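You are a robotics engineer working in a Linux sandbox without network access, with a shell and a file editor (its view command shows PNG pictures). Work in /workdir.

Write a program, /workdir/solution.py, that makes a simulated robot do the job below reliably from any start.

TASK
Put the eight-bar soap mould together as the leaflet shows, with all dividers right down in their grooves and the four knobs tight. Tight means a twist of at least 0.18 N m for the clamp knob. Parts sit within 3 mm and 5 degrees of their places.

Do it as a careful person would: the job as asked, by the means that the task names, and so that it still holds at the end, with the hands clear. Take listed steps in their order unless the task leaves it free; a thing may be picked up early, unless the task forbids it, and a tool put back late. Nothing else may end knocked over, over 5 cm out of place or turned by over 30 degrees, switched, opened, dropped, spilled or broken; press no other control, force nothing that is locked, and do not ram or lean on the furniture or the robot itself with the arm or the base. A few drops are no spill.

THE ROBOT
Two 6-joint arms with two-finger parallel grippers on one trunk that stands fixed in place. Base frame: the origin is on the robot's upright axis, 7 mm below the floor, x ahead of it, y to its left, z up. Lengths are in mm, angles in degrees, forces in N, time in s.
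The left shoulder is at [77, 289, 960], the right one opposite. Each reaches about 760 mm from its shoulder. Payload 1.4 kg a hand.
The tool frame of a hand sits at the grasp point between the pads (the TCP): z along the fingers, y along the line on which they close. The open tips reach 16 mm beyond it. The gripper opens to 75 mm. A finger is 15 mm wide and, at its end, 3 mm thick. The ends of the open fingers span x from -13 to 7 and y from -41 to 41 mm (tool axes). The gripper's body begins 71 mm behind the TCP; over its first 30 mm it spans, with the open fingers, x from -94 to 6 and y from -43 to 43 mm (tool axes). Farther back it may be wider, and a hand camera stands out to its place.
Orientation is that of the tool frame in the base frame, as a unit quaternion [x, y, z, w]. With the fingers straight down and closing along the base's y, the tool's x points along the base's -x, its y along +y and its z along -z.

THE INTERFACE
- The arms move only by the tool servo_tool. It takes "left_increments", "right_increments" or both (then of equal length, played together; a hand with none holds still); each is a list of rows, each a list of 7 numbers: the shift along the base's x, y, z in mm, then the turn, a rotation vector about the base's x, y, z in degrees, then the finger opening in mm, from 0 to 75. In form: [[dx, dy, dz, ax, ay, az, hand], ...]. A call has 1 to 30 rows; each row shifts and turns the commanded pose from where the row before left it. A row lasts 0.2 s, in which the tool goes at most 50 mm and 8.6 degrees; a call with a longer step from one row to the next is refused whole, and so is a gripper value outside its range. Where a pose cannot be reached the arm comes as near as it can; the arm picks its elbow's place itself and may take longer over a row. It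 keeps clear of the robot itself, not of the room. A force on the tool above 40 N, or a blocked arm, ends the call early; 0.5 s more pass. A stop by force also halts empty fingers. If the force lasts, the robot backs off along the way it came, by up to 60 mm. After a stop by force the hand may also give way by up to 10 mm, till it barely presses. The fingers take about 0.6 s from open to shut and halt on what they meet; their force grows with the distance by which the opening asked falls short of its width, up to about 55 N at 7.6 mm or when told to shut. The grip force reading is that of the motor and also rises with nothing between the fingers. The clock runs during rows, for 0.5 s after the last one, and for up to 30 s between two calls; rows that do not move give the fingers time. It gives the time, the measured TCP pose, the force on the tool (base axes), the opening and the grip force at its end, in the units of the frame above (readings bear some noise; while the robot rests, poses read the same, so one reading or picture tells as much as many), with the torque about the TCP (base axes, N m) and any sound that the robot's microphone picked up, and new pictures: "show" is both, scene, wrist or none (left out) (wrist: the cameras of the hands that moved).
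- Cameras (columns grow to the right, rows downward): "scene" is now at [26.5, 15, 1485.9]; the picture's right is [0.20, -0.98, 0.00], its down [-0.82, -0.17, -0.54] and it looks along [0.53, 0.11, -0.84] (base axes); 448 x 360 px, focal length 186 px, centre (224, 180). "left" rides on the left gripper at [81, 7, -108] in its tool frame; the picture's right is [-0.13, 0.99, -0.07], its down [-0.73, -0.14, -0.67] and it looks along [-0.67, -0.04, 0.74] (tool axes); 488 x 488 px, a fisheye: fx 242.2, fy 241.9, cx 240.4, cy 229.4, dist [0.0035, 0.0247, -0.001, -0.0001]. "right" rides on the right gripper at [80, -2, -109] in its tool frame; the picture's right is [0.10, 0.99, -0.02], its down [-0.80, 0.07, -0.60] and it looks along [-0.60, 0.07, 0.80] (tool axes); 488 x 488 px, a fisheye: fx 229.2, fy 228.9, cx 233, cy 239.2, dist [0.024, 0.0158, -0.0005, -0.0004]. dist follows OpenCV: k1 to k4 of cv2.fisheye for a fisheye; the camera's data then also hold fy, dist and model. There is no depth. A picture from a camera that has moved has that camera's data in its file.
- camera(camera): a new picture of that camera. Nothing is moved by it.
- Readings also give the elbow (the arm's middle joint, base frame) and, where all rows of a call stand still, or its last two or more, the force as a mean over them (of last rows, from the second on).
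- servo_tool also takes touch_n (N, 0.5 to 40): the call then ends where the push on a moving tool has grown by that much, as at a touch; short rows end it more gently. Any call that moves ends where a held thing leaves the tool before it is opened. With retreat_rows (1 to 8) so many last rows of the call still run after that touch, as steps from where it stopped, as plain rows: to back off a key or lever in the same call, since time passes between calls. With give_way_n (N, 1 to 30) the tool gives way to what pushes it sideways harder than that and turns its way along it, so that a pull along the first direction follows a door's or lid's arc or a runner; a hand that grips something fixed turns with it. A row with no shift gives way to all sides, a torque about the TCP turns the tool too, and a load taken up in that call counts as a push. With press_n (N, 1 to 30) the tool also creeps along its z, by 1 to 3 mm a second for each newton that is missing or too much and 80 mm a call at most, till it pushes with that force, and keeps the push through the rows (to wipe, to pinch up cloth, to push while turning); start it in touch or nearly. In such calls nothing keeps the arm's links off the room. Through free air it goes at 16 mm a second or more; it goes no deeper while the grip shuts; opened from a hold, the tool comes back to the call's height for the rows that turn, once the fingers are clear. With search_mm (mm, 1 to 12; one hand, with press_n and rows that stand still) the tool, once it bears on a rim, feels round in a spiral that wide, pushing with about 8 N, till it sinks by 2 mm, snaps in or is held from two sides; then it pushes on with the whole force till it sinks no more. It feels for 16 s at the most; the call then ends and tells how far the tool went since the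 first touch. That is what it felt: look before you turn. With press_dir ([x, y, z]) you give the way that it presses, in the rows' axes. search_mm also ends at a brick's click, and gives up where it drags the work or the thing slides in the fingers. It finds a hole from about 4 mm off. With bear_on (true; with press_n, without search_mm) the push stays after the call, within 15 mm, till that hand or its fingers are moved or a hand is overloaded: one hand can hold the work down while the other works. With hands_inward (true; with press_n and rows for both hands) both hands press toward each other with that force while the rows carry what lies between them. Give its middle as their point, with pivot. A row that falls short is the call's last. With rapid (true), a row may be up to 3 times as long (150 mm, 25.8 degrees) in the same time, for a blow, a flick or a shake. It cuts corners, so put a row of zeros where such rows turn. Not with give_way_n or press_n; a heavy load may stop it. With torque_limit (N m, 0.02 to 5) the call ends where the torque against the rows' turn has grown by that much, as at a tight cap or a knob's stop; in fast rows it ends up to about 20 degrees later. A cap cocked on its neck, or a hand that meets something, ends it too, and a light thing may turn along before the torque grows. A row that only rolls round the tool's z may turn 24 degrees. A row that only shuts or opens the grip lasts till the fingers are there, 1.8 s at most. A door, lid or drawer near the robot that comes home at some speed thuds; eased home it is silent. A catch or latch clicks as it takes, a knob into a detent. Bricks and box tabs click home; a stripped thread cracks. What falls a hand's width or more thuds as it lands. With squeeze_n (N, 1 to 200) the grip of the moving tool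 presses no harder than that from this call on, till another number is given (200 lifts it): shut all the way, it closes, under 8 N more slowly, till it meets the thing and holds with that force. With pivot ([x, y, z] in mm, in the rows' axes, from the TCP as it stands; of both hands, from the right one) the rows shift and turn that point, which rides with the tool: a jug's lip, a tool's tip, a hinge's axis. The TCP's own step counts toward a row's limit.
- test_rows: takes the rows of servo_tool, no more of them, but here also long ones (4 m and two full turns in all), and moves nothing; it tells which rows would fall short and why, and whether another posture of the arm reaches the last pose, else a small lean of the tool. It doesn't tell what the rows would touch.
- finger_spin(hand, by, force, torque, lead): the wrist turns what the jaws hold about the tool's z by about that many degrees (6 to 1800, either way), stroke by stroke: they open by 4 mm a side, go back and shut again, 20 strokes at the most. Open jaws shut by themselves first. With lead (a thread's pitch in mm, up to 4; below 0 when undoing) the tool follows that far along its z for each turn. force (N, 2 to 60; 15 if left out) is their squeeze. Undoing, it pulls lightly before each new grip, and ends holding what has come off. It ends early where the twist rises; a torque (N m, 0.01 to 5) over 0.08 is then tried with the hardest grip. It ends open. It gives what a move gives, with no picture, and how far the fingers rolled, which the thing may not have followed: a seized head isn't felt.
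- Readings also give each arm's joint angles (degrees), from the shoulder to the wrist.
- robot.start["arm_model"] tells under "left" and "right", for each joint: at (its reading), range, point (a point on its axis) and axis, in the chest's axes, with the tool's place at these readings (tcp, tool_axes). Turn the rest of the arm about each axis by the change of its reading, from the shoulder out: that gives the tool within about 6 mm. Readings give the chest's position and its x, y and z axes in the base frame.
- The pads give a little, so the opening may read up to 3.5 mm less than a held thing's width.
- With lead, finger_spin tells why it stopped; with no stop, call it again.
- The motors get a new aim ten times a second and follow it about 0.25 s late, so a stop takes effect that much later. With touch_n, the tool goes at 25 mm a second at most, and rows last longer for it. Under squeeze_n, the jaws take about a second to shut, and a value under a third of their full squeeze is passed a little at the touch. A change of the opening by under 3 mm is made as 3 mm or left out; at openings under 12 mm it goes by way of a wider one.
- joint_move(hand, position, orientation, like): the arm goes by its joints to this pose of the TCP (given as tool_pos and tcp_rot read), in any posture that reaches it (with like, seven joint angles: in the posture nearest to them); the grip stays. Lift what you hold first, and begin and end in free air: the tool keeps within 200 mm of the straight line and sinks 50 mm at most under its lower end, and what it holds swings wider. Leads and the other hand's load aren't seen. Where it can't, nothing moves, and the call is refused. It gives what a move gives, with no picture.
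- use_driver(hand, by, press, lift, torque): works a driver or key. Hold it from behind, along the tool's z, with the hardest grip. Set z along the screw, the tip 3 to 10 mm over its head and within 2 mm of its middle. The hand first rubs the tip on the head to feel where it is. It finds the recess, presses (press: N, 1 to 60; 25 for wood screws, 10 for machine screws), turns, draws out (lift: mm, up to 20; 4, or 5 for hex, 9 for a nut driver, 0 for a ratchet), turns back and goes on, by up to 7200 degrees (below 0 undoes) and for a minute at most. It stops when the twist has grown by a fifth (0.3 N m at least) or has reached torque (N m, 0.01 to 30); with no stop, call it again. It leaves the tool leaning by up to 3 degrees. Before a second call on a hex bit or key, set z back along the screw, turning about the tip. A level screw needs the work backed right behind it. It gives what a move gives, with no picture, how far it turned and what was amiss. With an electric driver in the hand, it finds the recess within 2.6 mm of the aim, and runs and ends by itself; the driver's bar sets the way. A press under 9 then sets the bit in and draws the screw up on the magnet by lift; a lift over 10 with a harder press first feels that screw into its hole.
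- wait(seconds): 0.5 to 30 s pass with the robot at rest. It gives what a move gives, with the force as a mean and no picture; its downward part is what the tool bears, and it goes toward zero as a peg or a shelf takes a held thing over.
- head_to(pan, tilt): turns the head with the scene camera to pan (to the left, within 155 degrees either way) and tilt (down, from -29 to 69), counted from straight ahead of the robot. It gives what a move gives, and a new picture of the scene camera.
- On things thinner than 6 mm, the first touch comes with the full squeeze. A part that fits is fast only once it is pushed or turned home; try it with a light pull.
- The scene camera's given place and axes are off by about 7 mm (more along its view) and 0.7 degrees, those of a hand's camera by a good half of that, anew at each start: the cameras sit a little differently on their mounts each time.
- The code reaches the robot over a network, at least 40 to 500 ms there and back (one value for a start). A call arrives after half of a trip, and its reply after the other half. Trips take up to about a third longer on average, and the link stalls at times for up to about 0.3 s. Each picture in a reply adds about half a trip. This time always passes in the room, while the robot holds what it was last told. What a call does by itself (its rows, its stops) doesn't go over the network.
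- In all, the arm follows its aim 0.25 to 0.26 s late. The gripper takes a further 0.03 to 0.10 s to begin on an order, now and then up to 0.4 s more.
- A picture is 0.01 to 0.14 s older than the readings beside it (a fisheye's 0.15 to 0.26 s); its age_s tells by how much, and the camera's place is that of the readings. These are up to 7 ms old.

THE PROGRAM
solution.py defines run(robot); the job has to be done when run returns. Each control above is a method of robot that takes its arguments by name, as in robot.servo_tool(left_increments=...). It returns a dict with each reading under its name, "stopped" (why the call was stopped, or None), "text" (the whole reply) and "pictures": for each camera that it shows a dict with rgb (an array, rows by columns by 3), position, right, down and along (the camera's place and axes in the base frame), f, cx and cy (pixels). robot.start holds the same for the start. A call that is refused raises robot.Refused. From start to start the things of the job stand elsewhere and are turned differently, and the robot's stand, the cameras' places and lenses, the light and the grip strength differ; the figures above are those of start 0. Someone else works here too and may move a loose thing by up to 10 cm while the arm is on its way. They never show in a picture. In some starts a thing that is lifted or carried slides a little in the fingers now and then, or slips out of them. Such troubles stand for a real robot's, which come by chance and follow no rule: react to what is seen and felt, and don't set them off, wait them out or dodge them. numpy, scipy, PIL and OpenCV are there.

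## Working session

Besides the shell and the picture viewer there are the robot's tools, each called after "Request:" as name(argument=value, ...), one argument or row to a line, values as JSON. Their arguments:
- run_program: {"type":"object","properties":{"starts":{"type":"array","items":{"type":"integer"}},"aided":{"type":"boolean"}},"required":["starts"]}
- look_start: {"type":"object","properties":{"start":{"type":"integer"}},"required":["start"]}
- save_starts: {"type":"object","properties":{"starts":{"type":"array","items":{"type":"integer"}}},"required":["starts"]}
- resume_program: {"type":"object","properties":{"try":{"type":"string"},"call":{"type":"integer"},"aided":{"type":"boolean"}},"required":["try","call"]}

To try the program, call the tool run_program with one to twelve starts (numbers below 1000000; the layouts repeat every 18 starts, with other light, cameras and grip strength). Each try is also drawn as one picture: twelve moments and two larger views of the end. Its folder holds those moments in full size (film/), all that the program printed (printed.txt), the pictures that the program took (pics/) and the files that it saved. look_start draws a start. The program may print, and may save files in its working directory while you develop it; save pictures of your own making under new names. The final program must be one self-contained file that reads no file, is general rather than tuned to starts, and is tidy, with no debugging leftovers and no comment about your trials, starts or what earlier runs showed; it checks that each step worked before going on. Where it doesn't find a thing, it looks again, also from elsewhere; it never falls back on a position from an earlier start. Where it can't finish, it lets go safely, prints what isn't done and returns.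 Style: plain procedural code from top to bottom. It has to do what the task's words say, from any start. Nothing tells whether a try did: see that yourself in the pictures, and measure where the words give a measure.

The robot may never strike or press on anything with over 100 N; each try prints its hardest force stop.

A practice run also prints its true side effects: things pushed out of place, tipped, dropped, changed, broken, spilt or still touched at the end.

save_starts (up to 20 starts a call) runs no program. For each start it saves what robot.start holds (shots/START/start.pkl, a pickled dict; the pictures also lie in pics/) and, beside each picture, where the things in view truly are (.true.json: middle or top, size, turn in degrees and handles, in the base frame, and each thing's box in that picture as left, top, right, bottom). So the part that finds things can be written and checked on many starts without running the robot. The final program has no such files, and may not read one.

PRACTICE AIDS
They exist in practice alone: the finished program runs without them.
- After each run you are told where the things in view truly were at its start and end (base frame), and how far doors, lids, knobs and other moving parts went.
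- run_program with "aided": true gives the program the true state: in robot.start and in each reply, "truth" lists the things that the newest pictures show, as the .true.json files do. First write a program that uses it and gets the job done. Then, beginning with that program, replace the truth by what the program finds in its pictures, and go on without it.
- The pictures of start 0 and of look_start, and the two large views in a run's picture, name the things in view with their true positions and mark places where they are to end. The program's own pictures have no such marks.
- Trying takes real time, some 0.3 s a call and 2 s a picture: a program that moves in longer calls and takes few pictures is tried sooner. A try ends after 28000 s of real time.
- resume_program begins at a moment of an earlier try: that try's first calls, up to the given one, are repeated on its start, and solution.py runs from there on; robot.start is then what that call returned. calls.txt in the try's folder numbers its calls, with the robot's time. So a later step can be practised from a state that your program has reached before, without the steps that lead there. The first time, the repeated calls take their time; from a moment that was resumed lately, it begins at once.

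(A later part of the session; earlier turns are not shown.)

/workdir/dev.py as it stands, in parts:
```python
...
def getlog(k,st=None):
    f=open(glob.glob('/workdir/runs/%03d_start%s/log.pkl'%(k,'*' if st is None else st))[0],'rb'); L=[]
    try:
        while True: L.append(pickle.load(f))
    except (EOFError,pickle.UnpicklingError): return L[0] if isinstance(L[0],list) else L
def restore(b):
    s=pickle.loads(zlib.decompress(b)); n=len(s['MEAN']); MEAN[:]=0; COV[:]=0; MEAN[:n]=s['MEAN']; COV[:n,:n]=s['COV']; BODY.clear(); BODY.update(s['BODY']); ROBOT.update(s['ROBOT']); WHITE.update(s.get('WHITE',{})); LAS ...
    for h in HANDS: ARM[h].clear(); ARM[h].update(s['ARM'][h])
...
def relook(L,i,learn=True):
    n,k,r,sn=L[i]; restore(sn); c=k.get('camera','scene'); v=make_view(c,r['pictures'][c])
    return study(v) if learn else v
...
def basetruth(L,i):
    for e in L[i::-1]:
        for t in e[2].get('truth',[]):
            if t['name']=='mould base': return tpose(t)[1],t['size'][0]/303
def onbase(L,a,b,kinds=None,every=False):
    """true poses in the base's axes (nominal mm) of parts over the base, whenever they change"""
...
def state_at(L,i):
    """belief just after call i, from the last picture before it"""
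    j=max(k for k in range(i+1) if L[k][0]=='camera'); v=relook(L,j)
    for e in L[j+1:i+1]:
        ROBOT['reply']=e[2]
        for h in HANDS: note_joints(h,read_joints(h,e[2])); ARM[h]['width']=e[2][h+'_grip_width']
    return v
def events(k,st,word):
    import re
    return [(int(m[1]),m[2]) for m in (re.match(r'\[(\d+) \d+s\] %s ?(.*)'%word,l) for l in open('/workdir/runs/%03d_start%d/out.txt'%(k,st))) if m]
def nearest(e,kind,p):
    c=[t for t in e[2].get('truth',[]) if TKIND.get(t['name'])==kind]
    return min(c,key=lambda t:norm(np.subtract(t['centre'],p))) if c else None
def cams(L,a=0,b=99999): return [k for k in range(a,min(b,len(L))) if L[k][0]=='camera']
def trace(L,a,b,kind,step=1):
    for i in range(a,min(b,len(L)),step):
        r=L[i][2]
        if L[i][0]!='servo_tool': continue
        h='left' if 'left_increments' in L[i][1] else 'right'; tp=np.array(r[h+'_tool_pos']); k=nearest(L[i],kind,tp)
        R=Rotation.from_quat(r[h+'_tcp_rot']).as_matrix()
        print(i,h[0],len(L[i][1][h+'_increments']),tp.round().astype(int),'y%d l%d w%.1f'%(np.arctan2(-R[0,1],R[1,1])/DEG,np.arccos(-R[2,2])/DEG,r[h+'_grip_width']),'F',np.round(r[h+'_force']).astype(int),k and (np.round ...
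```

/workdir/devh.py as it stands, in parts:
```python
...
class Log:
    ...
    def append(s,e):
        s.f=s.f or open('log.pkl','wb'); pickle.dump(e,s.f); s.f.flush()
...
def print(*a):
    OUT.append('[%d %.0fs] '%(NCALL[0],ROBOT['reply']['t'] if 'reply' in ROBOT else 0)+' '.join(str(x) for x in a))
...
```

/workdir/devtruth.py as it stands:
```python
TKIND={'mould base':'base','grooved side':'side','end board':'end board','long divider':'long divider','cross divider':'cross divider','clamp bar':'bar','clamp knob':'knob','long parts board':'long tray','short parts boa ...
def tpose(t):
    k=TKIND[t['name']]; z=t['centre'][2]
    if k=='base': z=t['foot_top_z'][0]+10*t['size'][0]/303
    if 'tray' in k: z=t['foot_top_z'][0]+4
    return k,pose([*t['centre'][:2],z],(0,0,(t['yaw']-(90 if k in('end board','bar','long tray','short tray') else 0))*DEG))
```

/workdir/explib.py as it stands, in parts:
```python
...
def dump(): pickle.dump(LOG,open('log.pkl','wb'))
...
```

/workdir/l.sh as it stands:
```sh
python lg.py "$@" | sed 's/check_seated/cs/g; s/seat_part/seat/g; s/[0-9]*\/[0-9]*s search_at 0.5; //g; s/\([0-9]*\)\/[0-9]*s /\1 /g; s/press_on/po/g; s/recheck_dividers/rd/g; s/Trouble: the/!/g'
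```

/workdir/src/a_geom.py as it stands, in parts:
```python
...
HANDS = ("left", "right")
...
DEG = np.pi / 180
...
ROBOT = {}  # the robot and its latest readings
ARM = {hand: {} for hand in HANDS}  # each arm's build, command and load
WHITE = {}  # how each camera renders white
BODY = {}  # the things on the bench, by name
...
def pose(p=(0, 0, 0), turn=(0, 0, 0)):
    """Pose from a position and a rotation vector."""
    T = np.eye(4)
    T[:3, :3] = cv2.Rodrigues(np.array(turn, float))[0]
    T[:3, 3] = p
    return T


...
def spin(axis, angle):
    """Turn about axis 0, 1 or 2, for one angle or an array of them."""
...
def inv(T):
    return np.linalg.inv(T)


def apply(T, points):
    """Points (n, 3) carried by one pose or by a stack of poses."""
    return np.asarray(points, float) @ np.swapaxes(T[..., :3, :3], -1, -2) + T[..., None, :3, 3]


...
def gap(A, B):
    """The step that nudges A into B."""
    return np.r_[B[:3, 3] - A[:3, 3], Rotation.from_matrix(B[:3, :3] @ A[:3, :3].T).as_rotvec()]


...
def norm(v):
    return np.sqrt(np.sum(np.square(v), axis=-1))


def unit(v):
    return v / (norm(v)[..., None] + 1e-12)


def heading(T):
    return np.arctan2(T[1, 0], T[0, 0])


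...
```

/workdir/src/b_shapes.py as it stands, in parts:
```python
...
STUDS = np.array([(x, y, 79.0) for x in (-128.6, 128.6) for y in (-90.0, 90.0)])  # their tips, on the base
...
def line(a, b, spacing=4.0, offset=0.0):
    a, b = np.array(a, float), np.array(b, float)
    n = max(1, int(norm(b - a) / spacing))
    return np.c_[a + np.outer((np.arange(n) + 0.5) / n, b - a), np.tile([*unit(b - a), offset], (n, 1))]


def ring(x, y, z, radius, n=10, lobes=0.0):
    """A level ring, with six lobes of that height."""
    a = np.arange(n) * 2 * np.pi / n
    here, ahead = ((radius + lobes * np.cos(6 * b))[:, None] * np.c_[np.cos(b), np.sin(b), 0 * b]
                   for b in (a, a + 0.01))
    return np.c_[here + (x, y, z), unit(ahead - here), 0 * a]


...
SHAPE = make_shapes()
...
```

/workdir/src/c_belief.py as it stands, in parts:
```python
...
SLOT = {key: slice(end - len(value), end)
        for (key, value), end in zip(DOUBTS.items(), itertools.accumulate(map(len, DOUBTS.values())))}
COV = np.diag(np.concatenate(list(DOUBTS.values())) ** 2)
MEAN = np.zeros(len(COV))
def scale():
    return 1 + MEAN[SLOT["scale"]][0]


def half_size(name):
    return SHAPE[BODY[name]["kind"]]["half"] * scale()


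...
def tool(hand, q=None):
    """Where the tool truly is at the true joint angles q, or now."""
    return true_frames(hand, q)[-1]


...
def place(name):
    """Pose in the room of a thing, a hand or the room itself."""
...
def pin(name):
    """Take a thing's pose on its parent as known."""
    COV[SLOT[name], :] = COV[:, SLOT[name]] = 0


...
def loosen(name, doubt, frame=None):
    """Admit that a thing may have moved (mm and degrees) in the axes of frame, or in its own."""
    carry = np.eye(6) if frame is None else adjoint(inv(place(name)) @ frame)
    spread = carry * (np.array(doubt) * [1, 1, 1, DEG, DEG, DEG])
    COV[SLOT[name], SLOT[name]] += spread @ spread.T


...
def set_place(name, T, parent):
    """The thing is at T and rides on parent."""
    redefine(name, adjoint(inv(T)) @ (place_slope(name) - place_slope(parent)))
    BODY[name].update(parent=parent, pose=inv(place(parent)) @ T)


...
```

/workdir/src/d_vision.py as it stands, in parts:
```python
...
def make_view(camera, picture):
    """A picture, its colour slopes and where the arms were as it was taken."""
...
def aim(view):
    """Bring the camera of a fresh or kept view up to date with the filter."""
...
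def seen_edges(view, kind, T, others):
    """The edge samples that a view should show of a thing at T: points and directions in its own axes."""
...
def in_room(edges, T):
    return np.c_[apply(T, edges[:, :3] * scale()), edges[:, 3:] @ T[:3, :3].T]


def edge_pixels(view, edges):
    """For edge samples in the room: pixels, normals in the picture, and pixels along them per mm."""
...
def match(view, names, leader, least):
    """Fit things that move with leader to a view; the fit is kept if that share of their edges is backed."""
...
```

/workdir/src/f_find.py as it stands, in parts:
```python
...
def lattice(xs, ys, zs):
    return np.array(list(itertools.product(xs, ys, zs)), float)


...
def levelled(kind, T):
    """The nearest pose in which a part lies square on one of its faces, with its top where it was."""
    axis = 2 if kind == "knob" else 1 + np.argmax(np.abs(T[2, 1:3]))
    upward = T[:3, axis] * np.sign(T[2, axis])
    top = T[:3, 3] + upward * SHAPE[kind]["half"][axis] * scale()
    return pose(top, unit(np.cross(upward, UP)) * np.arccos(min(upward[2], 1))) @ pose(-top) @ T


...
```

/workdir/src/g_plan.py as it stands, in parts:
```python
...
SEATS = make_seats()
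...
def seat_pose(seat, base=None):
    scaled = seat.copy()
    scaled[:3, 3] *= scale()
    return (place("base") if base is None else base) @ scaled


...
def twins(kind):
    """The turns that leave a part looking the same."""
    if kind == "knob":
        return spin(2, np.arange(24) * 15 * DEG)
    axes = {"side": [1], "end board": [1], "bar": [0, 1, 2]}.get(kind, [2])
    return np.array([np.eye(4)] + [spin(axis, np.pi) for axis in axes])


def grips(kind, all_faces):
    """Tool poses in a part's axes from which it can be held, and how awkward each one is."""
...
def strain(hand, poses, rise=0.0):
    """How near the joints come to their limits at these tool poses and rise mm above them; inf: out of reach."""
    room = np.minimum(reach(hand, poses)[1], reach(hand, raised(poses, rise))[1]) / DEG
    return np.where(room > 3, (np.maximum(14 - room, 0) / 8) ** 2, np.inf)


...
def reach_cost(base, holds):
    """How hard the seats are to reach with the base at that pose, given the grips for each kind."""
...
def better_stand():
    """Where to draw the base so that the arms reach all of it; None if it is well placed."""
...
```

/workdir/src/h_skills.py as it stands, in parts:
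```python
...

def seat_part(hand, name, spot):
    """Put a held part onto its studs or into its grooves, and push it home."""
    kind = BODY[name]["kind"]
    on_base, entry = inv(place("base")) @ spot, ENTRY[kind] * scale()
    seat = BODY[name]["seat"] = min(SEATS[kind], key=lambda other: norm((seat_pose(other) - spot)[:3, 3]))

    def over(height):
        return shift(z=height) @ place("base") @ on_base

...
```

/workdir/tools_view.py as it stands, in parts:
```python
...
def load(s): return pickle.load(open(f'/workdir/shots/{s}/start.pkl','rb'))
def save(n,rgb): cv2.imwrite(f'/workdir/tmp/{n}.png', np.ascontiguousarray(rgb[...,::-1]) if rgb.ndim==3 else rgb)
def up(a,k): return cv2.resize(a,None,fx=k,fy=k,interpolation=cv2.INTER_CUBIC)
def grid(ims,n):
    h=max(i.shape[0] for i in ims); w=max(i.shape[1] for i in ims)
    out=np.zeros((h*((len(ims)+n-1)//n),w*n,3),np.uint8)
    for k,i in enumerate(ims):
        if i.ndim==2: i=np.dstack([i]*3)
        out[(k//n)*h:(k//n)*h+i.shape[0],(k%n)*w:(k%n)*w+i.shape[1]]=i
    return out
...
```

View /workdir/tmp/a.png

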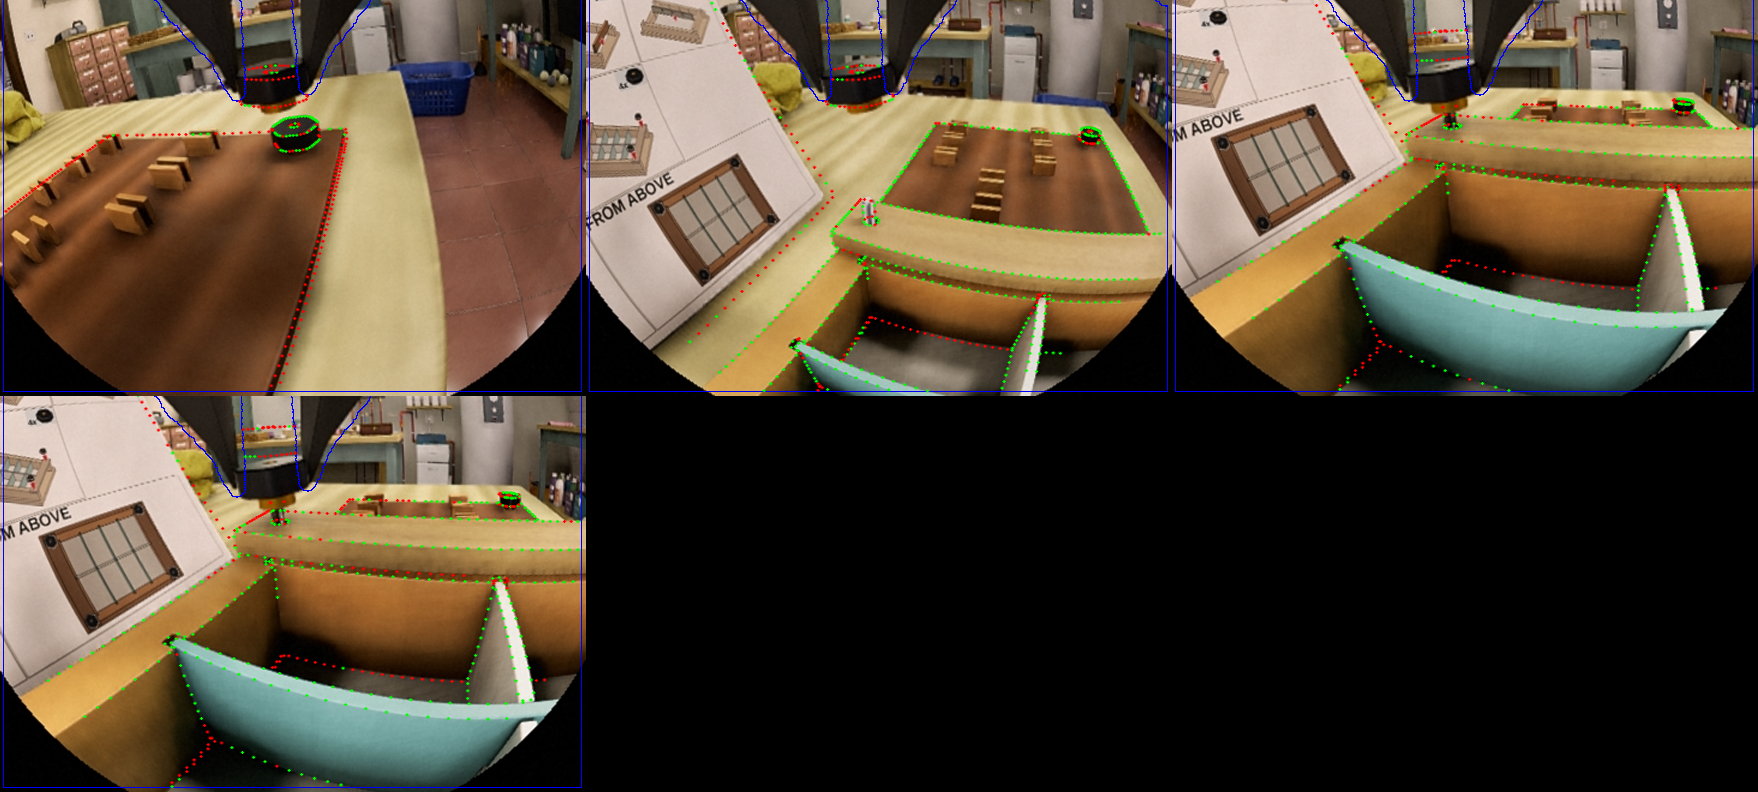

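```bash
cd /workdir && sed -n '/^def unhidden/,/^def edge_maps/p' src/d_vision.py; cat > t_kb.py <<'E'
from dev import *
S=[]
for k,sts in ((19,(52,38,42,45,39,53,36,37,41,43,44,46)),(16,(34,20,24,27,21,22))):
  for st in sts:
    L=getlog(k,st); last=-99
    for i,s in events(k,st,'seat_part'):
        if 'knob' not in s or i-last<60: continue
        last=i; n=' '.join(s.split()[1:3]); j=cams(L,i+1)[1]; relook(L,j); h=s.split()[0]
        if n not in BODY: continue
        B,sc=basetruth(L,j); t=nearest(L[j],'knob',place(n)[:3,3]); P=apply(B,STUDS*sc); m=norm(P-t['centre']).argmin()
        T=levelled('knob',place(n)); T[:3,3]=apply(place('base'),STUDS*scale())[m]+t['centre']-P[m]
        set_place(n,T,h)
        S.append((st,j,h,n,L[j][2]['pictures'][h],zlib.compress(pickle.dumps(dict(MEAN=MEAN,COV=COV,BODY=BODY,ARM=ARM,WHITE=WHITE,ROBOT={})))))
pickle.dump(S,open('tmp/held.pkl','wb')); print(len(S))
ims=[]
for st,j,h,n,p,sn in S:
    restore(sn); lean=np.arccos(-tool(h)[2,2])/DEG
    if lean>17:
        v=make_view(h,p); u=edge_pixels(v,in_room(SHAPE['knob']['edges']*([scale()]*3+[1]*4),place(n)))[0].mean(0).astype(int); im=up(p['rgb'],3).copy()
        e=in_room(seen_edges(v,'knob',place(n),[]),place(n))
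        for w in edge_pixels(v,e)[0]: cv2.circle(im,(int(w[0]*3+1),int(w[1]*3+1)),1,(0,255,0),-1)
        ims.append((lean,im[3*(u[1]-30):3*(u[1]+26),3*(u[0]-36):3*(u[0]+36)][::-1,::-1]))
save('a',grid([im for _,im in sorted(ims,key=lambda x:x[0])][-28:],7))
E
python t_kb.py
```

```text
86Traceback (most recent call last):
  File "/workdir/t_kb.py", line 19, in <module>
    v=make_view(h,p); u=edge_pixels(v,in_room(SHAPE['knob']['edges']*([scale()]*3+[1]*4),place(n)))[0].mean(0).astype(int); im=up(p['rgb'],3).copy()
                                      ~~~~~~~^^^^^^^^^^^^^^^^^^^^^^^^^^^^^^^^^^^^^^^^^^^^^^^^^^^^^
  File "/workdir/src/d_vision.py", line 111, in in_room
    return np.c_[apply(T, edges[:, :3] * scale()), edges[:, 3:] @ T[:3, :3].T]
                                                   ~~~~~~~~~~~~~^~~~~~~~~~~~~
ValueError: matmul: Input operand 1 has a mismatch in its core dimension 0, with gufunc signature (n?,k),(k,m?)->(n?,m?) (size 3 is different from 4)
```

View /workdir/tmp/a.png

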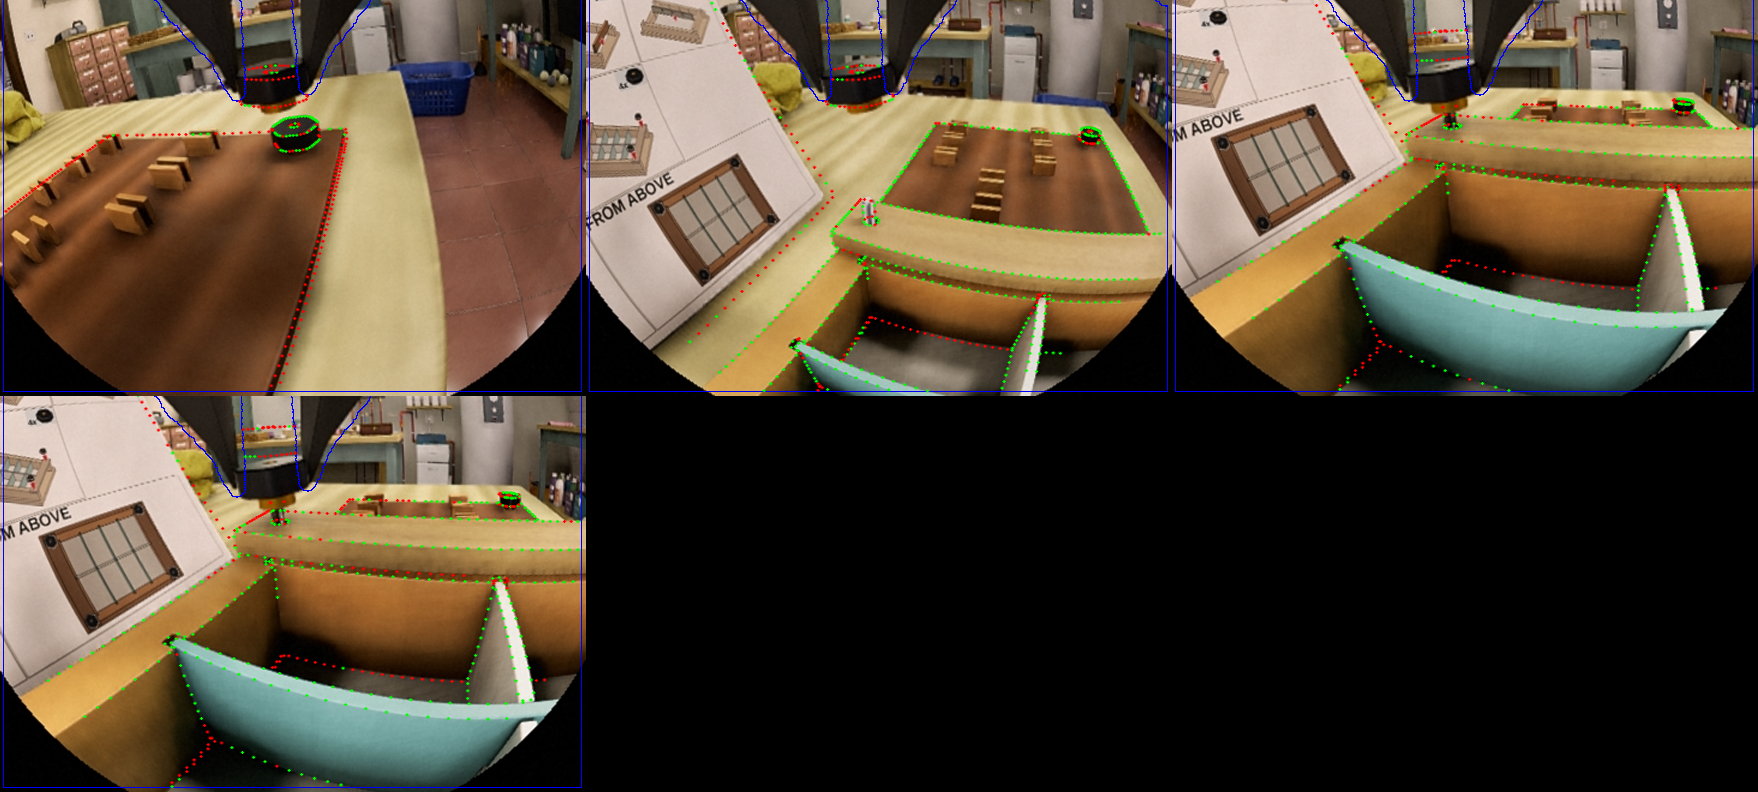

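```bash
cd /workdir && sed -n 72,148p src/d_vision.py; cat > t_kb2.py <<'E'
from dev import *
S=pickle.load(open('tmp/held.pkl','rb')); ims=[]
SHAPE['knob']['edges']=np.vstack([SHAPE['knob']['edges'],ring(0,0,-9,6.5,14),*(line((0,0,-9),(0,0,-3),2,r) for r in(-6.5,6.5))])
for st,j,h,n,p,sn in S:
    restore(sn); lean=np.arccos(-tool(h)[2,2])/DEG
    if lean>17:
        v=make_view(h,p); im=up(np.uint8(255*(p['rgb']/255)**.6),3).copy()
        e=in_room(seen_edges(v,'knob',place(n),[]),place(n)); u=edge_pixels(v,e)[0].mean(0).astype(int)
        for w in edge_pixels(v,e)[0]: cv2.circle(im,(int(w[0]*3+1.5),int(w[1]*3+1.5)),1,(0,255,0),-1)
        ims.append((lean,im[3*(u[1]-26):3*(u[1]+24),3*(u[0]-36):3*(u[0]+36)][::-1,::-1]))
save('a',grid([im for _,im in sorted(ims,key=lambda x:x[0])][-21:],7))
E
python t_kb2.py
```

```text
    pixels = project(view, local)
    rows, columns = view["free"].shape
    free = view["free"][pixels[..., 1].clip(0, rows - 1).astype(int), pixels[..., 0].clip(0, columns - 1).astype(int)]
    return pixels, free & (local[..., 2] > 0.5 * norm(local))


def hidden(eye, points, kind, T):
    """Which points a thing hides from eye."""
    back = inv(T)
    start = apply(back, [eye])[0] / scale()
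    ray = apply(back, points) / scale() - start + 1e-9
    boxes = SHAPE[kind]["boxes"] + np.array([[0.15], [-0.15]])
    if kind == "base" or "tray" in kind:
        boxes[:, 1, 2] -= 3
    low, high = ((boxes[:, i, None] - start) / ray for i in (0, 1))
    enter, leave = np.minimum(low, high).max(-1), np.maximum(low, high).min(-1)
    return ((enter < leave) & (enter < 1) & (leave > 0)).any(0)


def layout(without=()):
    return {name: (body["kind"], place(name)) for name, body in BODY.items() if name not in without}


def seen_edges(view, kind, T, others):
    """The edge samples that a view should show of a thing at T: points and directions in its own axes."""
    edges, eye = SHAPE[kind]["edges"], view["pose"][:3, 3]
    sight = edges[:, :3] * scale() - apply(inv(T), [eye])
    across = np.cross(edges[:, 3:6], unit(sight))
    edges = np.c_[edges[:, :3] + unit(across) * edges[:, 6:], edges[:, 3:6]]
    length = 4 * norm(across) * view["focal"][0] / norm(sight)
    sparse = (np.arange(len(edges)) * 0.618) % 1 < length / 3
    edges = edges[sparse & in_picture(view, apply(T, edges[:, :3] * scale()))[1]]
    for other in [(kind, T), *others]:
        if len(edges):
            edges = edges[~hidden(eye, apply(T, edges[:, :3] * scale()), *other)]
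    return edges


def in_room(edges, T):
    return np.c_[apply(T, edges[:, :3] * scale()), edges[:, 3:] @ T[:3, :3].T]


def edge_pixels(view, edges):
    """For edge samples in the room: pixels, normals in the picture, and pixels along them per mm."""
    local = apply(inv(view["pose"]), edges[:, :3])
    pixels = project(view, local)
    slope = np.stack([(project(view, local + 0.05 * axis) - pixels) / 0.05 for axis in view["pose"][:3, :3]], -1)
    along = unit(np.einsum("nij,nj->ni", slope, edges[:, 3:]))
    normals = np.c_[-along[:, 1], along[:, 0]]
    return pixels, normals, np.einsum("ni,nij->nj", normals, slope)


def nearest_edges(view, pixels, normals, radius=3.5):
    """Distance along each normal to the nearest edge in the picture, and how clear that edge is."""
    steps = np.arange(-radius, radius + 0.01, 0.5)
    spots = np.float32(pixels[:, None] + steps[:, None] * normals[:, None])
    gx, gy = (cv2.remap(slope, spots, None, cv2.INTER_CUBIC) for slope in view["slopes"])
    nx, ny = normals.T[:, :, None, None]
    across, along = norm(gx * nx + gy * ny), norm(gx * ny - gy * nx)
    peaks = ((across >= ndimage.maximum_filter1d(across, 3)) & (across > 0.4 * ndimage.maximum_filter1d(across, 9))
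             & (across > 2.2 * along) & (across > 3.5))
    peaks[:, [0, -1]] = False
    k = np.argmin(np.where(peaks, np.abs(steps), 99), 1).clip(1, len(steps) - 2)
    i = np.arange(len(k))
    before, top, after = across[i, k - 1], across[i, k], across[i, k + 1]
    fine = np.clip(0.5 * (before - after) / (before - 2 * top + after - 1e-9), -0.5, 0.5)
    return steps[k] + 0.5 * fine, peaks[i, k] * top / (top + 10)


def backed(view, edges):
    """Which edge samples in the room lie on an edge in the picture."""
    if not len(edges):
        return np.zeros(0, bool)
    pixels, normals, slope = edge_pixels(view, edges)
    miss, clear = nearest_edges(view, pixels, normals)
    return (clear > 0) & (np.abs(miss) < 0.6 + 0.25 * norm(slope) + 0.8 * glare(view, pixels))
/workdir/t_kb2.py:8: RuntimeWarning: Mean of empty slice.
  e=in_room(seen_edges(v,'knob',place(n),[]),place(n)); u=edge_pixels(v,e)[0].mean(0).astype(int)
numpy/_core/_methods.py:136: RuntimeWarning: invalid value encountered in divide
  ret = um.true_divide(
/workdir/t_kb2.py:8: RuntimeWarning: invalid value encountered in cast
  e=in_room(seen_edges(v,'knob',place(n),[]),place(n)); u=edge_pixels(v,e)[0].mean(0).astype(int)
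/workdir/t_kb2.py:10: RuntimeWarning: overflow encountered in scalar subtract
  ims.append((lean,im[3*(u[1]-26):3*(u[1]+24),3*(u[0]-36):3*(u[0]+36)][::-1,::-1]))
/workdir/t_kb2.py:10: RuntimeWarning: overflow encountered in scalar multiply
  ims.append((lean,im[3*(u[1]-26):3*(u[1]+24),3*(u[0]-36):3*(u[0]+36)][::-1,::-1]))
```

View /workdir/tmp/a.png

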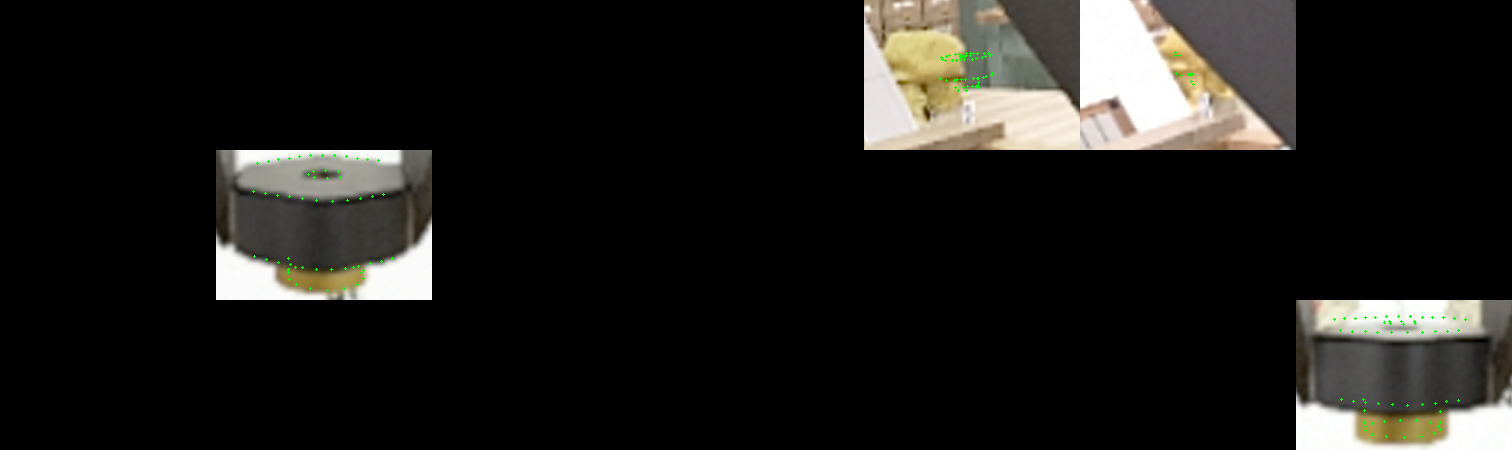

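```bash
cd /workdir && sed -i 's/T\[:3,3\]=apply(place(.base.),STUDS\*scale())\[m\]+/Q=apply(place("base"),STUDS*scale()); T[:3,3]=Q[norm(Q-P[m]).argmin()]+/; /^ims=/,$d' t_kb.py && python t_kb.py && sed -i 's/6\.5/7.5/g' t_kb2.py && python t_kb2.py
```

```text
86
```

View /workdir/tmp/a.png

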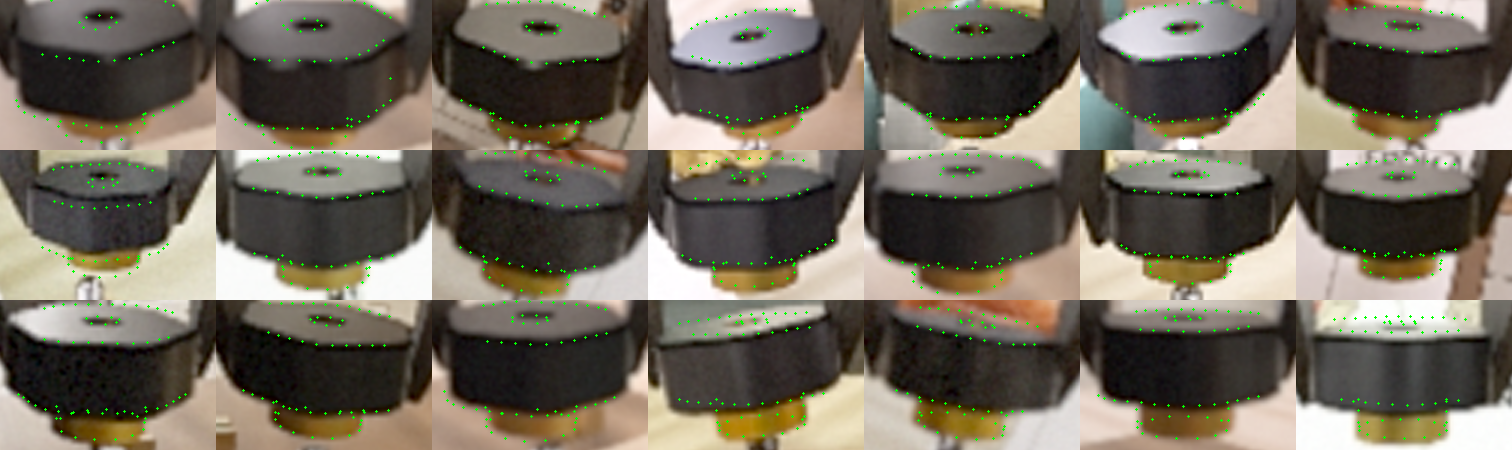

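```bash
cd /workdir && cat > t_kb3.py <<'E'
from dev import *
S=pickle.load(open('tmp/held.pkl','rb')); B0=SHAPE['knob']['boxes'].copy(); V=[]
for st,j,h,n,p,sn in S:
    restore(sn); V.append(make_view(h,p))
for zl,zt,r in ((-2,8.8,0),(-2,8.8,7.2),(-2.5,8.8,7.2),(-2.5,9,7),(-3,9,7),(-3,9,7.3),(-3,8.5,7)):
    SHAPE['knob']['edges']=np.vstack([ring(0,0,9,3,8),*(ring(0,0,z,14.7,42,.5) for z in(zt,zl))]+([ring(0,0,-9,r,18),*(line((0,0,-9),(0,0,-3),2,a) for a in(-r,r))] if r else []))
    b=B0.copy(); b[:,0,2]=zl; SHAPE['knob']['boxes']=np.vstack([b,[[(-4.9,-4.9,-9),(4.9,4.9,0)]]]); E=[]
    for (st,j,h,n,p,sn),v in zip(S,V):
        restore(sn); aim(v); F=tool(h)@spin(1,-33*DEG); T=place(n); pin(n); loosen(n,[1.5,1,8,.5,3,2],F); match(v,[n],n,0)
        E.append([np.arccos(-tool(h)[2,2])/DEG,*((place(n)-T)[:3,3]@F[:3,:3]),v['backing'].get(n,[0])[0]])
    E=np.array(E); print(zl,zt,r,*['| %s sd%.1f'%(np.median(E[m,1:],0),E[m,3].std()) for m in (E[:,0]<12,(E[:,0]>12)&(E[:,0]<28),E[:,0]>28)])
E
python t_kb3.py
```

```text
-2 8.8 0 | [ 0.31 -0.05  0.05  0.83] sd1.2 | [ 0.17 -0.03 -1.43  0.81] sd2.2 | [ 0.19  0.04 -4.15  0.9 ] sd1.6
-2 8.8 7.2 | [ 0.31 -0.05 -0.05  0.82] sd1.2 | [ 0.2  -0.03 -1.51  0.79] sd2.0 | [ 0.16  0.01 -3.27  0.8 ] sd1.5
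-2.5 8.8 7.2 | [ 0.15 -0.05  0.96  0.84] sd1.1 | [-0.01 -0.05 -0.69  0.78] sd1.8 | [ 0.07  0.09 -2.14  0.81] sd1.6
-2.5 9 7 | [ 0.2  -0.03  1.41  0.86] sd1.1 | [ 0.04 -0.03  0.04  0.78] sd1.6 | [ 0.15  0.1  -1.38  0.8 ] sd1.8
-3 9 7 | [ 0.04 -0.03  2.45  0.84] sd1.1 | [-0.13 -0.02  1.79  0.78] sd1.8 | [-0.07  0.16  1.94  0.75] sd2.0
-3 9 7.3 | [ 0.05 -0.02  2.39  0.84] sd1.1 | [-0.11  0.03  1.86  0.78] sd1.7 | [-0.06  0.13  1.56  0.78] sd1.9
-3 8.5 7 | [-0.06 -0.05  1.25  0.82] sd1.1 | [-0.29 -0.08  0.18  0.74] sd2.3 | [-0.26  0.02 -1.62  0.72] sd2.3
```

```bash
cd /workdir && python -c "
from dev import *
L=getlog(19,52); last=None
for i in range(len(L)):
    B,s=basetruth(L,i)
    if last is None or norm(gap(last,B)*[1,1,1,150,150,150])>9: last=B; print('#%d'%i,B[:2,3],int(heading(B)/DEG),end='; ')
"; echo; ./l.sh 19 52 760 965 | cut -c1-1500
```

```text
#0 [477.  84.] 173; #89 [481.  84.] 169; #95 [482.  90.] 166; #127 [483.  97.] 163; #158 [485. 102.] 160; #163 [487. 108.] 157; #193 [491. 114.] 154; #226 [493. 118.] 151; #228 [499. 123.] 148; #232 [502. 126.] 144; #238 [497. 127.] 141; 
; 764 cs X3; 765 po X3 -0.2 12.0; 776 take K1 r; 785 seat r K1; 790 dab_on r K1 3.0; 790 bear_on_tip r K1; 792 start_thread r K1; 797 tighten K1; 860 rd 1.0; 860 cs X1; 862 take K3 r; 871 seat r K3; 877 dab_on r K3 3.0; 877 bear_on_tip r K3; 878 bear_on_tip r K3; 879 bear_on_tip r K3; 880 bear_on_tip r K3; 882 bear_on_tip r K3; 884 start_thread r K3; 889 tighten K3
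```

```bash
cd /workdir && ./l.sh 19 52 40 250 m | cut -c1-330 | head -30;  python -c "
from dev import *
L=getlog(19,52); onbase(L,80,165,['side','end board'])"
```

```text
70 find_base_again
74 draw_base
104 find_base_again
108 draw_base
139 find_base_again
143 draw_base
173 find_base_again
177 draw_base
206 find_base_again
210 draw_base
244 find_base_again
248 take S1 l
#88(3) base[480.  82.]| #89(3) base[481.  84.]| #91(3) base[482.  87.]| #94(3) base[482.  89.]| #123(3) base[482.  91.]| #124(3) base[483.  93.]| #126(3) base[483.  95.]| #127(3) base[483.  97.]| #128(3) base[484.  98.]| #157(3) base[484. 101.]| #158(3) base[485. 102.]| #159(3) base[484. 104.]| #160(3) base[485. 105.]| #162(3) base[487. 107.]| 
```

```bash
cd /workdir && cat > t_db.py <<'E'
from dev import *
k=int(sys.argv[1])
for st in map(int,sys.argv[2:]):
    L=getlog(k,st); ends=[i for i,_ in events(k,st,'find_base_again')]
    for i,_ in events(k,st,'draw_base')[:3]:
        state_at(L,i); g=better_stand(); e=min([j for j in ends if j>i]+[i+45]); u=[1,1,1,DEG,DEG,DEG]
        W=[min(L[j][2][h+'_grip_width'] for j in range(i,e) if L[j][0]=='servo_tool') for h in HANDS]
        print(st,i,'at',place('base')[:2,3],int(heading(place('base'))/DEG),'want',(gap(place('base'),g)/u)[[0,1,5]] if g is not None else None,'got',(gap(basetruth(L,i)[0],basetruth(L,e+3)[0])/u)[[0,1,5]],'widths',W,'sc %.2f'%scale())
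E
python t_db.py 19 52 42 45 39 53 41 44; python t_db.py 16 34 24 27 35 21; python -c "
from dev import *
L=getlog(19,52); trace(L,76,100,'base')" | cut -c1-110
```

```text
52 35 at [484.19  74.34] 172 want [  0. -20.  -8.] got [ 3. -4. -2.] widths [5.8, 5.8] sc 1.03
52 74 at [486.31  68.95] 169 want [ 0.  0. -8.] got [ 2. 10. -5.] widths [5.8, 5.8] sc 1.02
52 108 at [488.46  77.32] 164 want [ 0.  0. -8.] got [ 2.  9. -4.] widths [5.8, 5.6] sc 1.02
42 35 at [479.12  12.84] 81 want [-40.   0.   0.] got [-39.   2.   0.] widths [6.0, 6.0] sc 1.05
45 35 at [457.56 127.23] 3 want [-20.  20.   0.] got [-17.  13.  -3.] widths [5.6, 5.5] sc 1.00
45 71 at [441.31 141.47] 0 want [ 0. 20.  8.] got [3. 3. 2.] widths [5.5, 5.5] sc 1.00
45 108 at [443.66 144.44] 1 want [ 0. 20.  8.] got [4. 5. 3.] widths [5.5, 5.5] sc 1.00
39 36 at [473.07 141.49] 97 want [-40.  20.   0.] got [-36.  18.   0.] widths [5.8, 5.8] sc 1.04
53 36 at [535.5  159.28] 99 want [-60.  20.  -8.] got [-58.  21.  -8.] widths [5.0, 5.0] sc 0.94
41 36 at [471.21 144.61] 88 want [-30.  20.   0.] got [-32.  19.  -1.] widths [5.5, 5.5] sc 0.98
44 36 at [514.38 116.99] 82 want [-70.   0.   0.] got [-66.   5.   1.] widths [5.5, 5.7] sc 1.02
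34 35 at [484.39  73.66] 172 want [  0. -20.  -8.] got [ 3. -5. -2.] widths [5.8, 5.8] sc 1.03
34 73 at [485.81  67.27] 169 want [ 0.  0. -8.] got [ 1.  9. -5.] widths [5.8, 5.8] sc 1.03
34 107 at [487.5   75.74] 164 want [ 0.  0. -8.] got [ 2.  9. -4.] widths [5.8, 5.8] sc 1.03
27 36 at [458.53 126.56] 3 want [-20.  20.   0.] got [-16.  12.  -4.] widths [5.6, 5.6] sc 1.00
27 71 at [442.14 139.32] 0 want [ 0. 20.  8.] got [2. 3. 2.] widths [5.4, 5.4] sc 1.00
27 109 at [444.42 142.66] 1 want [-10.  20.   0.] got [-8. 11. -3.] widths [5.6, 5.6] sc 1.00
35 37 at [535.96 160.55] 99 want [-60.  20.  -8.] got [-59.  19.  -9.] widths [5.2, 5.2] sc 0.94
21 36 at [472.21 138.1 ] 97 want [-50.   0.   0.] got [-45.   0.   0.] widths [5.7, 5.7] sc 1.04
76 l 13 [368 196 862] y-9 l4 w29.9 F [-3  1 -1] ([480, 80, 782], 171, 0)
78 l 9 [365 198 812] y-10 l5 w29.9 F [0 0 0] ([480, 80, 782], 171, 0)
79 l 2 [364 198 811] y-10 l5 w5.8 F [ 1 -1  1] ([480, 80, 782], 171, 0)
80 l 2 [364 198 811] y-10 l5 w5.8 F [1 0 2] ([480, 80, 782], 171, 0)
81 r 19 [333  24 868] y27 l10 w29.8 F [-1 -2  0] ([480, 80, 782], 171, 0)
83 r 9 [332  19 817] y27 l9 w29.8 F [0 1 1] ([480, 80, 782], 171, 0)
84 r 11 [332  19 819] y27 l10 w29.8 F [-2 -2  0] ([480, 80, 782], 171, 0)
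85 r 2 [331  20 820] y27 l9 w5.8 F [ 0 -1  0] ([480, 80, 782], 171, 0)
86 r 2 [331  20 820] y27 l9 w5.8 F [-1  0  0] ([480, 80, 782], 171, 0)
87 l 3 [366 200 811] y-11 l5 w5.8 F [-4 -2 -2] ([481, 81, 782], 171, 0)
88 r 3 [329  25 820] y26 l9 w5.8 F [-2 -3  0] ([480, 82, 782], 170, 0)
89 l 3 [369 206 812] y-13 l5 w5.8 F [-4 -1 -1] ([481, 84, 782], 169, 0)
90 r 3 [328  31 820] y24 l10 w5.8 F [ 0 -3  1] ([481, 84, 782], 169, 0)
91 l 3 [373 211 812] y-16 l6 w5.8 F [-5 -1 -1] ([482, 87, 782], 168, 0)
92 r 3 [326  38 820] y20 l10 w5.8 F [ 0 -5  1] ([482, 87, 782], 167, 0)
93 l 3 [376 215 812] y-18 l6 w5.9 F [-6 -2 -1] ([482, 88, 782], 167, 0)
94 r 3 [325  42 820] y19 l10 w5.8 F [ 2 -4  2] ([482, 89, 782], 167, 0)
95 l 3 [376 216 812] y-18 l6 w5.9 F [-5  1  0] ([482, 90, 782], 166, 0)
96 r 3 [324  43 820] y19 l10 w5.8 F [ 0 -4  1] ([482, 90, 782], 166, 0)
97 l 2 [376 216 812] y-19 l6 w5.9 F [3 0 4] ([482, 90, 782], 166, 0)
98 l 2 [377 215 811] y-19 l5 w29.9 F [1 0 1] ([482, 90, 782], 166, 0)
99 r 2 [325  42 820] y19 l10 w5.8 F [-2 -4  0] ([482, 90, 782], 166, 0)
```

```bash
cd /workdir && cat > t_rc.py <<'E'
from dev import *
def terms(base):
    holds = {kind: tuple(part[::3] for part in grips(kind, False)) for kind in ("side", "end board", "bar", "knob")}; o=[]
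    S=dict(SEATS)
    for kind in holds:
        for s in S[kind]:
            SEATS[kind]=[s]; o.append(reach_cost(base,{kind:holds[kind]}))
        SEATS[kind]=S[kind]
    return np.round(o,1),round(sum(o))
for k,st in ((19,52),(19,45),(19,46)):
    L=getlog(k,st)
    for i,_ in events(k,st,'draw_base')+events(k,st,'take')[:1]:
        state_at(L,i); b=place('base'); print(st,i,b[:2,3],int(heading(b)/DEG),*terms(b),'edge %.0f'%apply(inv(ROBOT['bench edge'])@b,lattice((-1,1),(-1,1),[0])*half_size('base'))[:,0].min())
print(grips('knob',False)[0][::3,2,2])
E
python t_rc.py; sed -n '/^def find_bench_edge/,$p' src/f_find.py
```

```text
52 35 [484.19  74.34] 172 [ 0.2  0.1  0.  30.  30.   0.  25.  25.   0.8  0.9] 112 edge 15
52 74 [486.31  68.95] 169 [ 0.2  0.1  0.  30.  30.   0.  25.  25.   0.8  0.9] 112 edge 13
52 108 [488.46  77.32] 164 [ 0.2  0.1  0.   4.6 30.   0.  25.  25.   0.8  0.9] 87 edge 7
52 143 [490.75  86.82] 160 [ 0.2  0.1  0.   3.4  3.9  0.  25.  25.   0.8  0.9] 59 edge 3
52 177 [493.8   96.13] 155 [ 0.2  0.1  0.   1.2  2.8  0.  25.  25.   0.8  0.8] 56 edge 1
52 210 [497.64 104.25] 151 [ 0.2  0.1  0.   1.2  1.9  0.  25.  25.   0.9  0.8] 55 edge 1
52 248 [503.52 115.51] 139 [ 0.2  0.1  0.   0.9  0.7  0.  25.   3.8  0.9  0.8] 32 edge 3
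45 35 [457.56 127.23] 3 [ 0.1  0.   0.3  0.   0.  30.   0.8  0.7 25.   2.6] 60 edge 18
45 71 [441.32 141.48] 0 [ 0.1  0.   0.   0.   0.   0.9  0.8  0.7 25.   2.1] 30 edge -2
45 108 [443.66 144.44] 1 [ 0.1  0.   0.   0.   0.   0.7  0.8  0.7 14.8  2.1] 19 edge 3
45 146 [448.08 150.33] 5 [ 0.1  0.   0.   0.   0.   0.4  0.8  0.7 14.8  2. ] 19 edge 12
45 180 [439.58 160.31] 1 [0.1 0.  0.  0.  0.  0.4 0.8 0.7 6.1 1.7] 10 edge -0
46 35 [398.67 148.23] 171 [0.  0.1 0.  0.  0.7 0.  1.9 3.8 0.7 0.8] 8 edge -1
[-0.91 -1.   -0.91 -0.91 -1.   -0.91 -0.91 -1.   -0.91 -0.91 -1.   -0.91]
def find_bench_edge(view):
    """Find the bench's near edge in the scene picture: the longest and strongest straight edge before the base."""
    base, lengths = place("base"), lattice([0], np.arange(-400, 401, 16), [0])
    turns, distances, _ = lattice(np.arange(-30, 30.1, 0.5) * DEG, np.arange(100, 400, 2), [0]).T
    lines = shift(*base[:2, 3], bench()) @ spin(2, turns)
    lines[:, :3, 3] -= lines[:, :3, 0] * distances[:, None]
    corners = np.vstack([apply(place(name), lattice((-1, 1), (-1, 1), [0]) * half_size(name))
                         for name in ("base", *FURNISHINGS[:2])])
    lines = lines[apply(inv(lines), corners)[..., 0].min(1) > 0]
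    (outer, _), (inner, shown) = (in_picture(view, apply(lines, lengths + (x, 0, 0))) for x in (-5, 10))
    outside, inside = (np.log(cv2.remap(view["smooth"], np.float32(p), None, cv2.INTER_LINEAR) + 20)
                       for p in (outer, inner))
    step = (inside - outside).clip(-0.5, 0.5) * shown[..., None]
    return lines[norm(step.mean(1)).argmax()]
```

View /workdir/runs/019_start52/film.png

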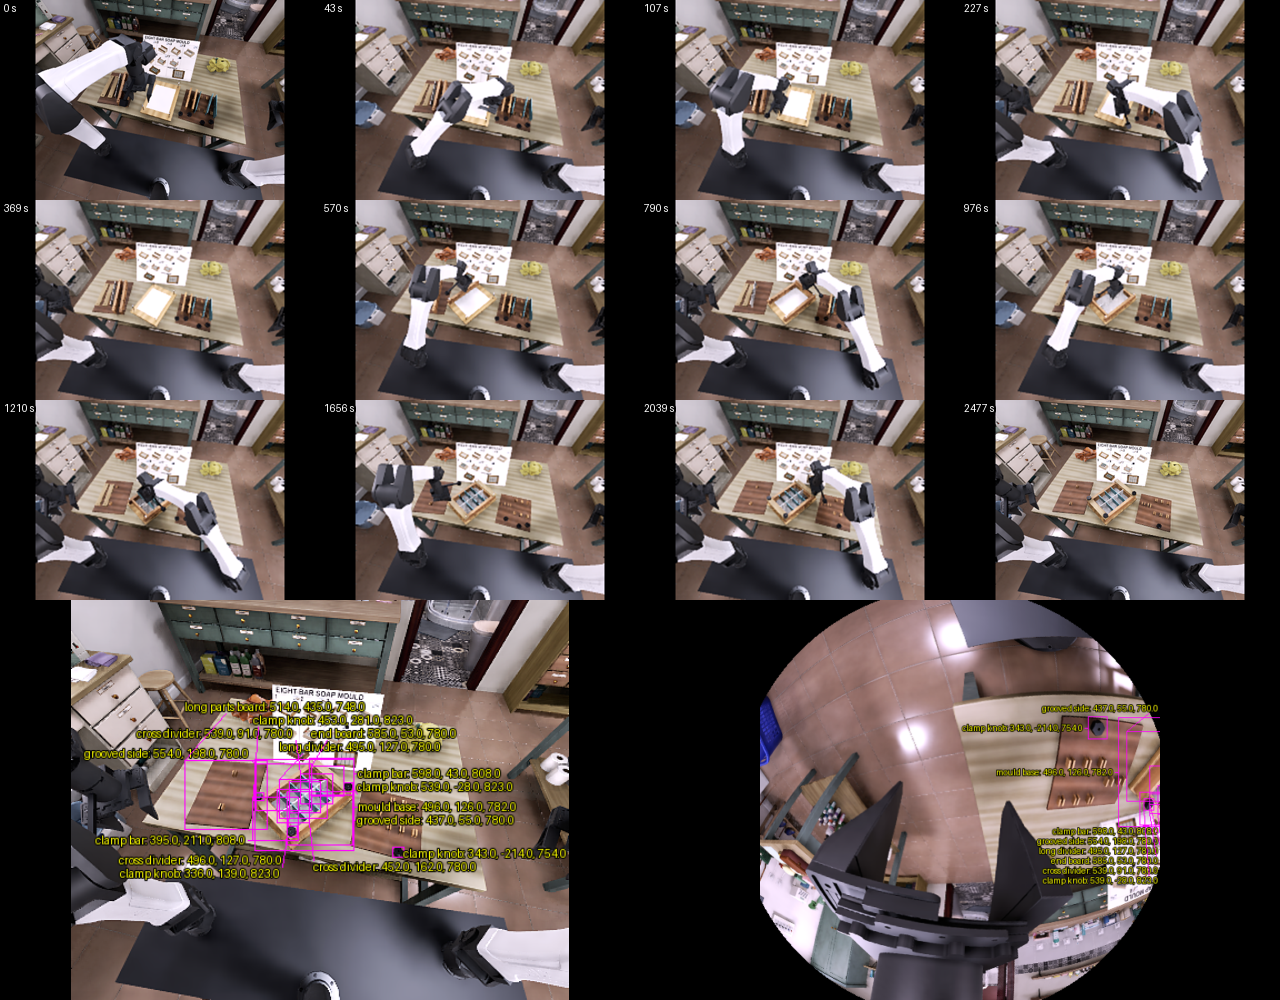

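```bash
cd /workdir; ls runs/015_start7; grep -il "hang\|over the edge" runs/*/*.txt | head; cat > t_rc2.py <<'E'
from dev import *
L=getlog(19,52); state_at(L,35); held,awk=grips('knob',False); lean=np.degrees(np.arccos(-held[:,2,2]))
z=seat_pose(SEATS['knob'][0])[2,3]
for d in range(440,620,15):
    p=ARM['left']['root'][:2]+d*unit(np.array([1,-.3])); P=(pose((*p,z))@twins('knob'))[:,None]@held
    c=strain('left',P,34); print(d,'share %.3f'%np.isfinite(c).mean(),'min lean',lean[np.isfinite(c).any(0)].min(initial=99).round(),'cost %.1f'%(c+awk).min(),end=' | ')
print(ARM['left']['root'],z)
for k,st,i in ((16,34,1045),(19,52,950),(19,45,700),(19,53,700),(19,46,700)):
    L=getlog(k,st); state_at(L,i); print(st,[int(min(norm(seat_pose(s)[:2,3]-ARM[h]['root'][:2]-MEAN[SLOT[h,'stand']][:2]) for h in HANDS)) for s in SEATS['knob']])
E
python t_rc2.py
```

```text
calls.txt
film
film.png
log.pkl
out.txt
pics
printed.txt
solution.py
runs/014_start4/out.txt
runs/014_start6/out.txt
runs/014_start8/out.txt
runs/014_start9/out.txt
440 share 0.514 min lean 0.0 cost 0.0 | 455 share 0.481 min lean 0.0 cost 0.0 | 470 share 0.442 min lean 0.0 cost 0.0 | 485 share 0.394 min lean 0.0 cost 0.0 | 500 share 0.273 min lean 0.0 cost 0.1 | 515 share 0.234 min lean 0.0 cost 0.1 | 530 share 0.153 min lean 8.0 cost 0.2 | 545 share 0.120 min lean 16.0 cost 0.2 | 560 share 0.083 min lean 24.0 cost 0.3 | 575 share 0.056 min lean 32.0 cost 0.3 | 590 share 0.044 min lean 32.0 cost 0.5 | 605 share 0.023 min lean 40.0 cost 0.5 | [ 59.9 299.7 959.9] 820.7243717727761
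34 [605, 566, 341, 395]
52 [639, 541, 407, 333]
45 [339, 249, 554, 504]
53 [555, 412, 495, 327]
46 [494, 533, 218, 296]
```

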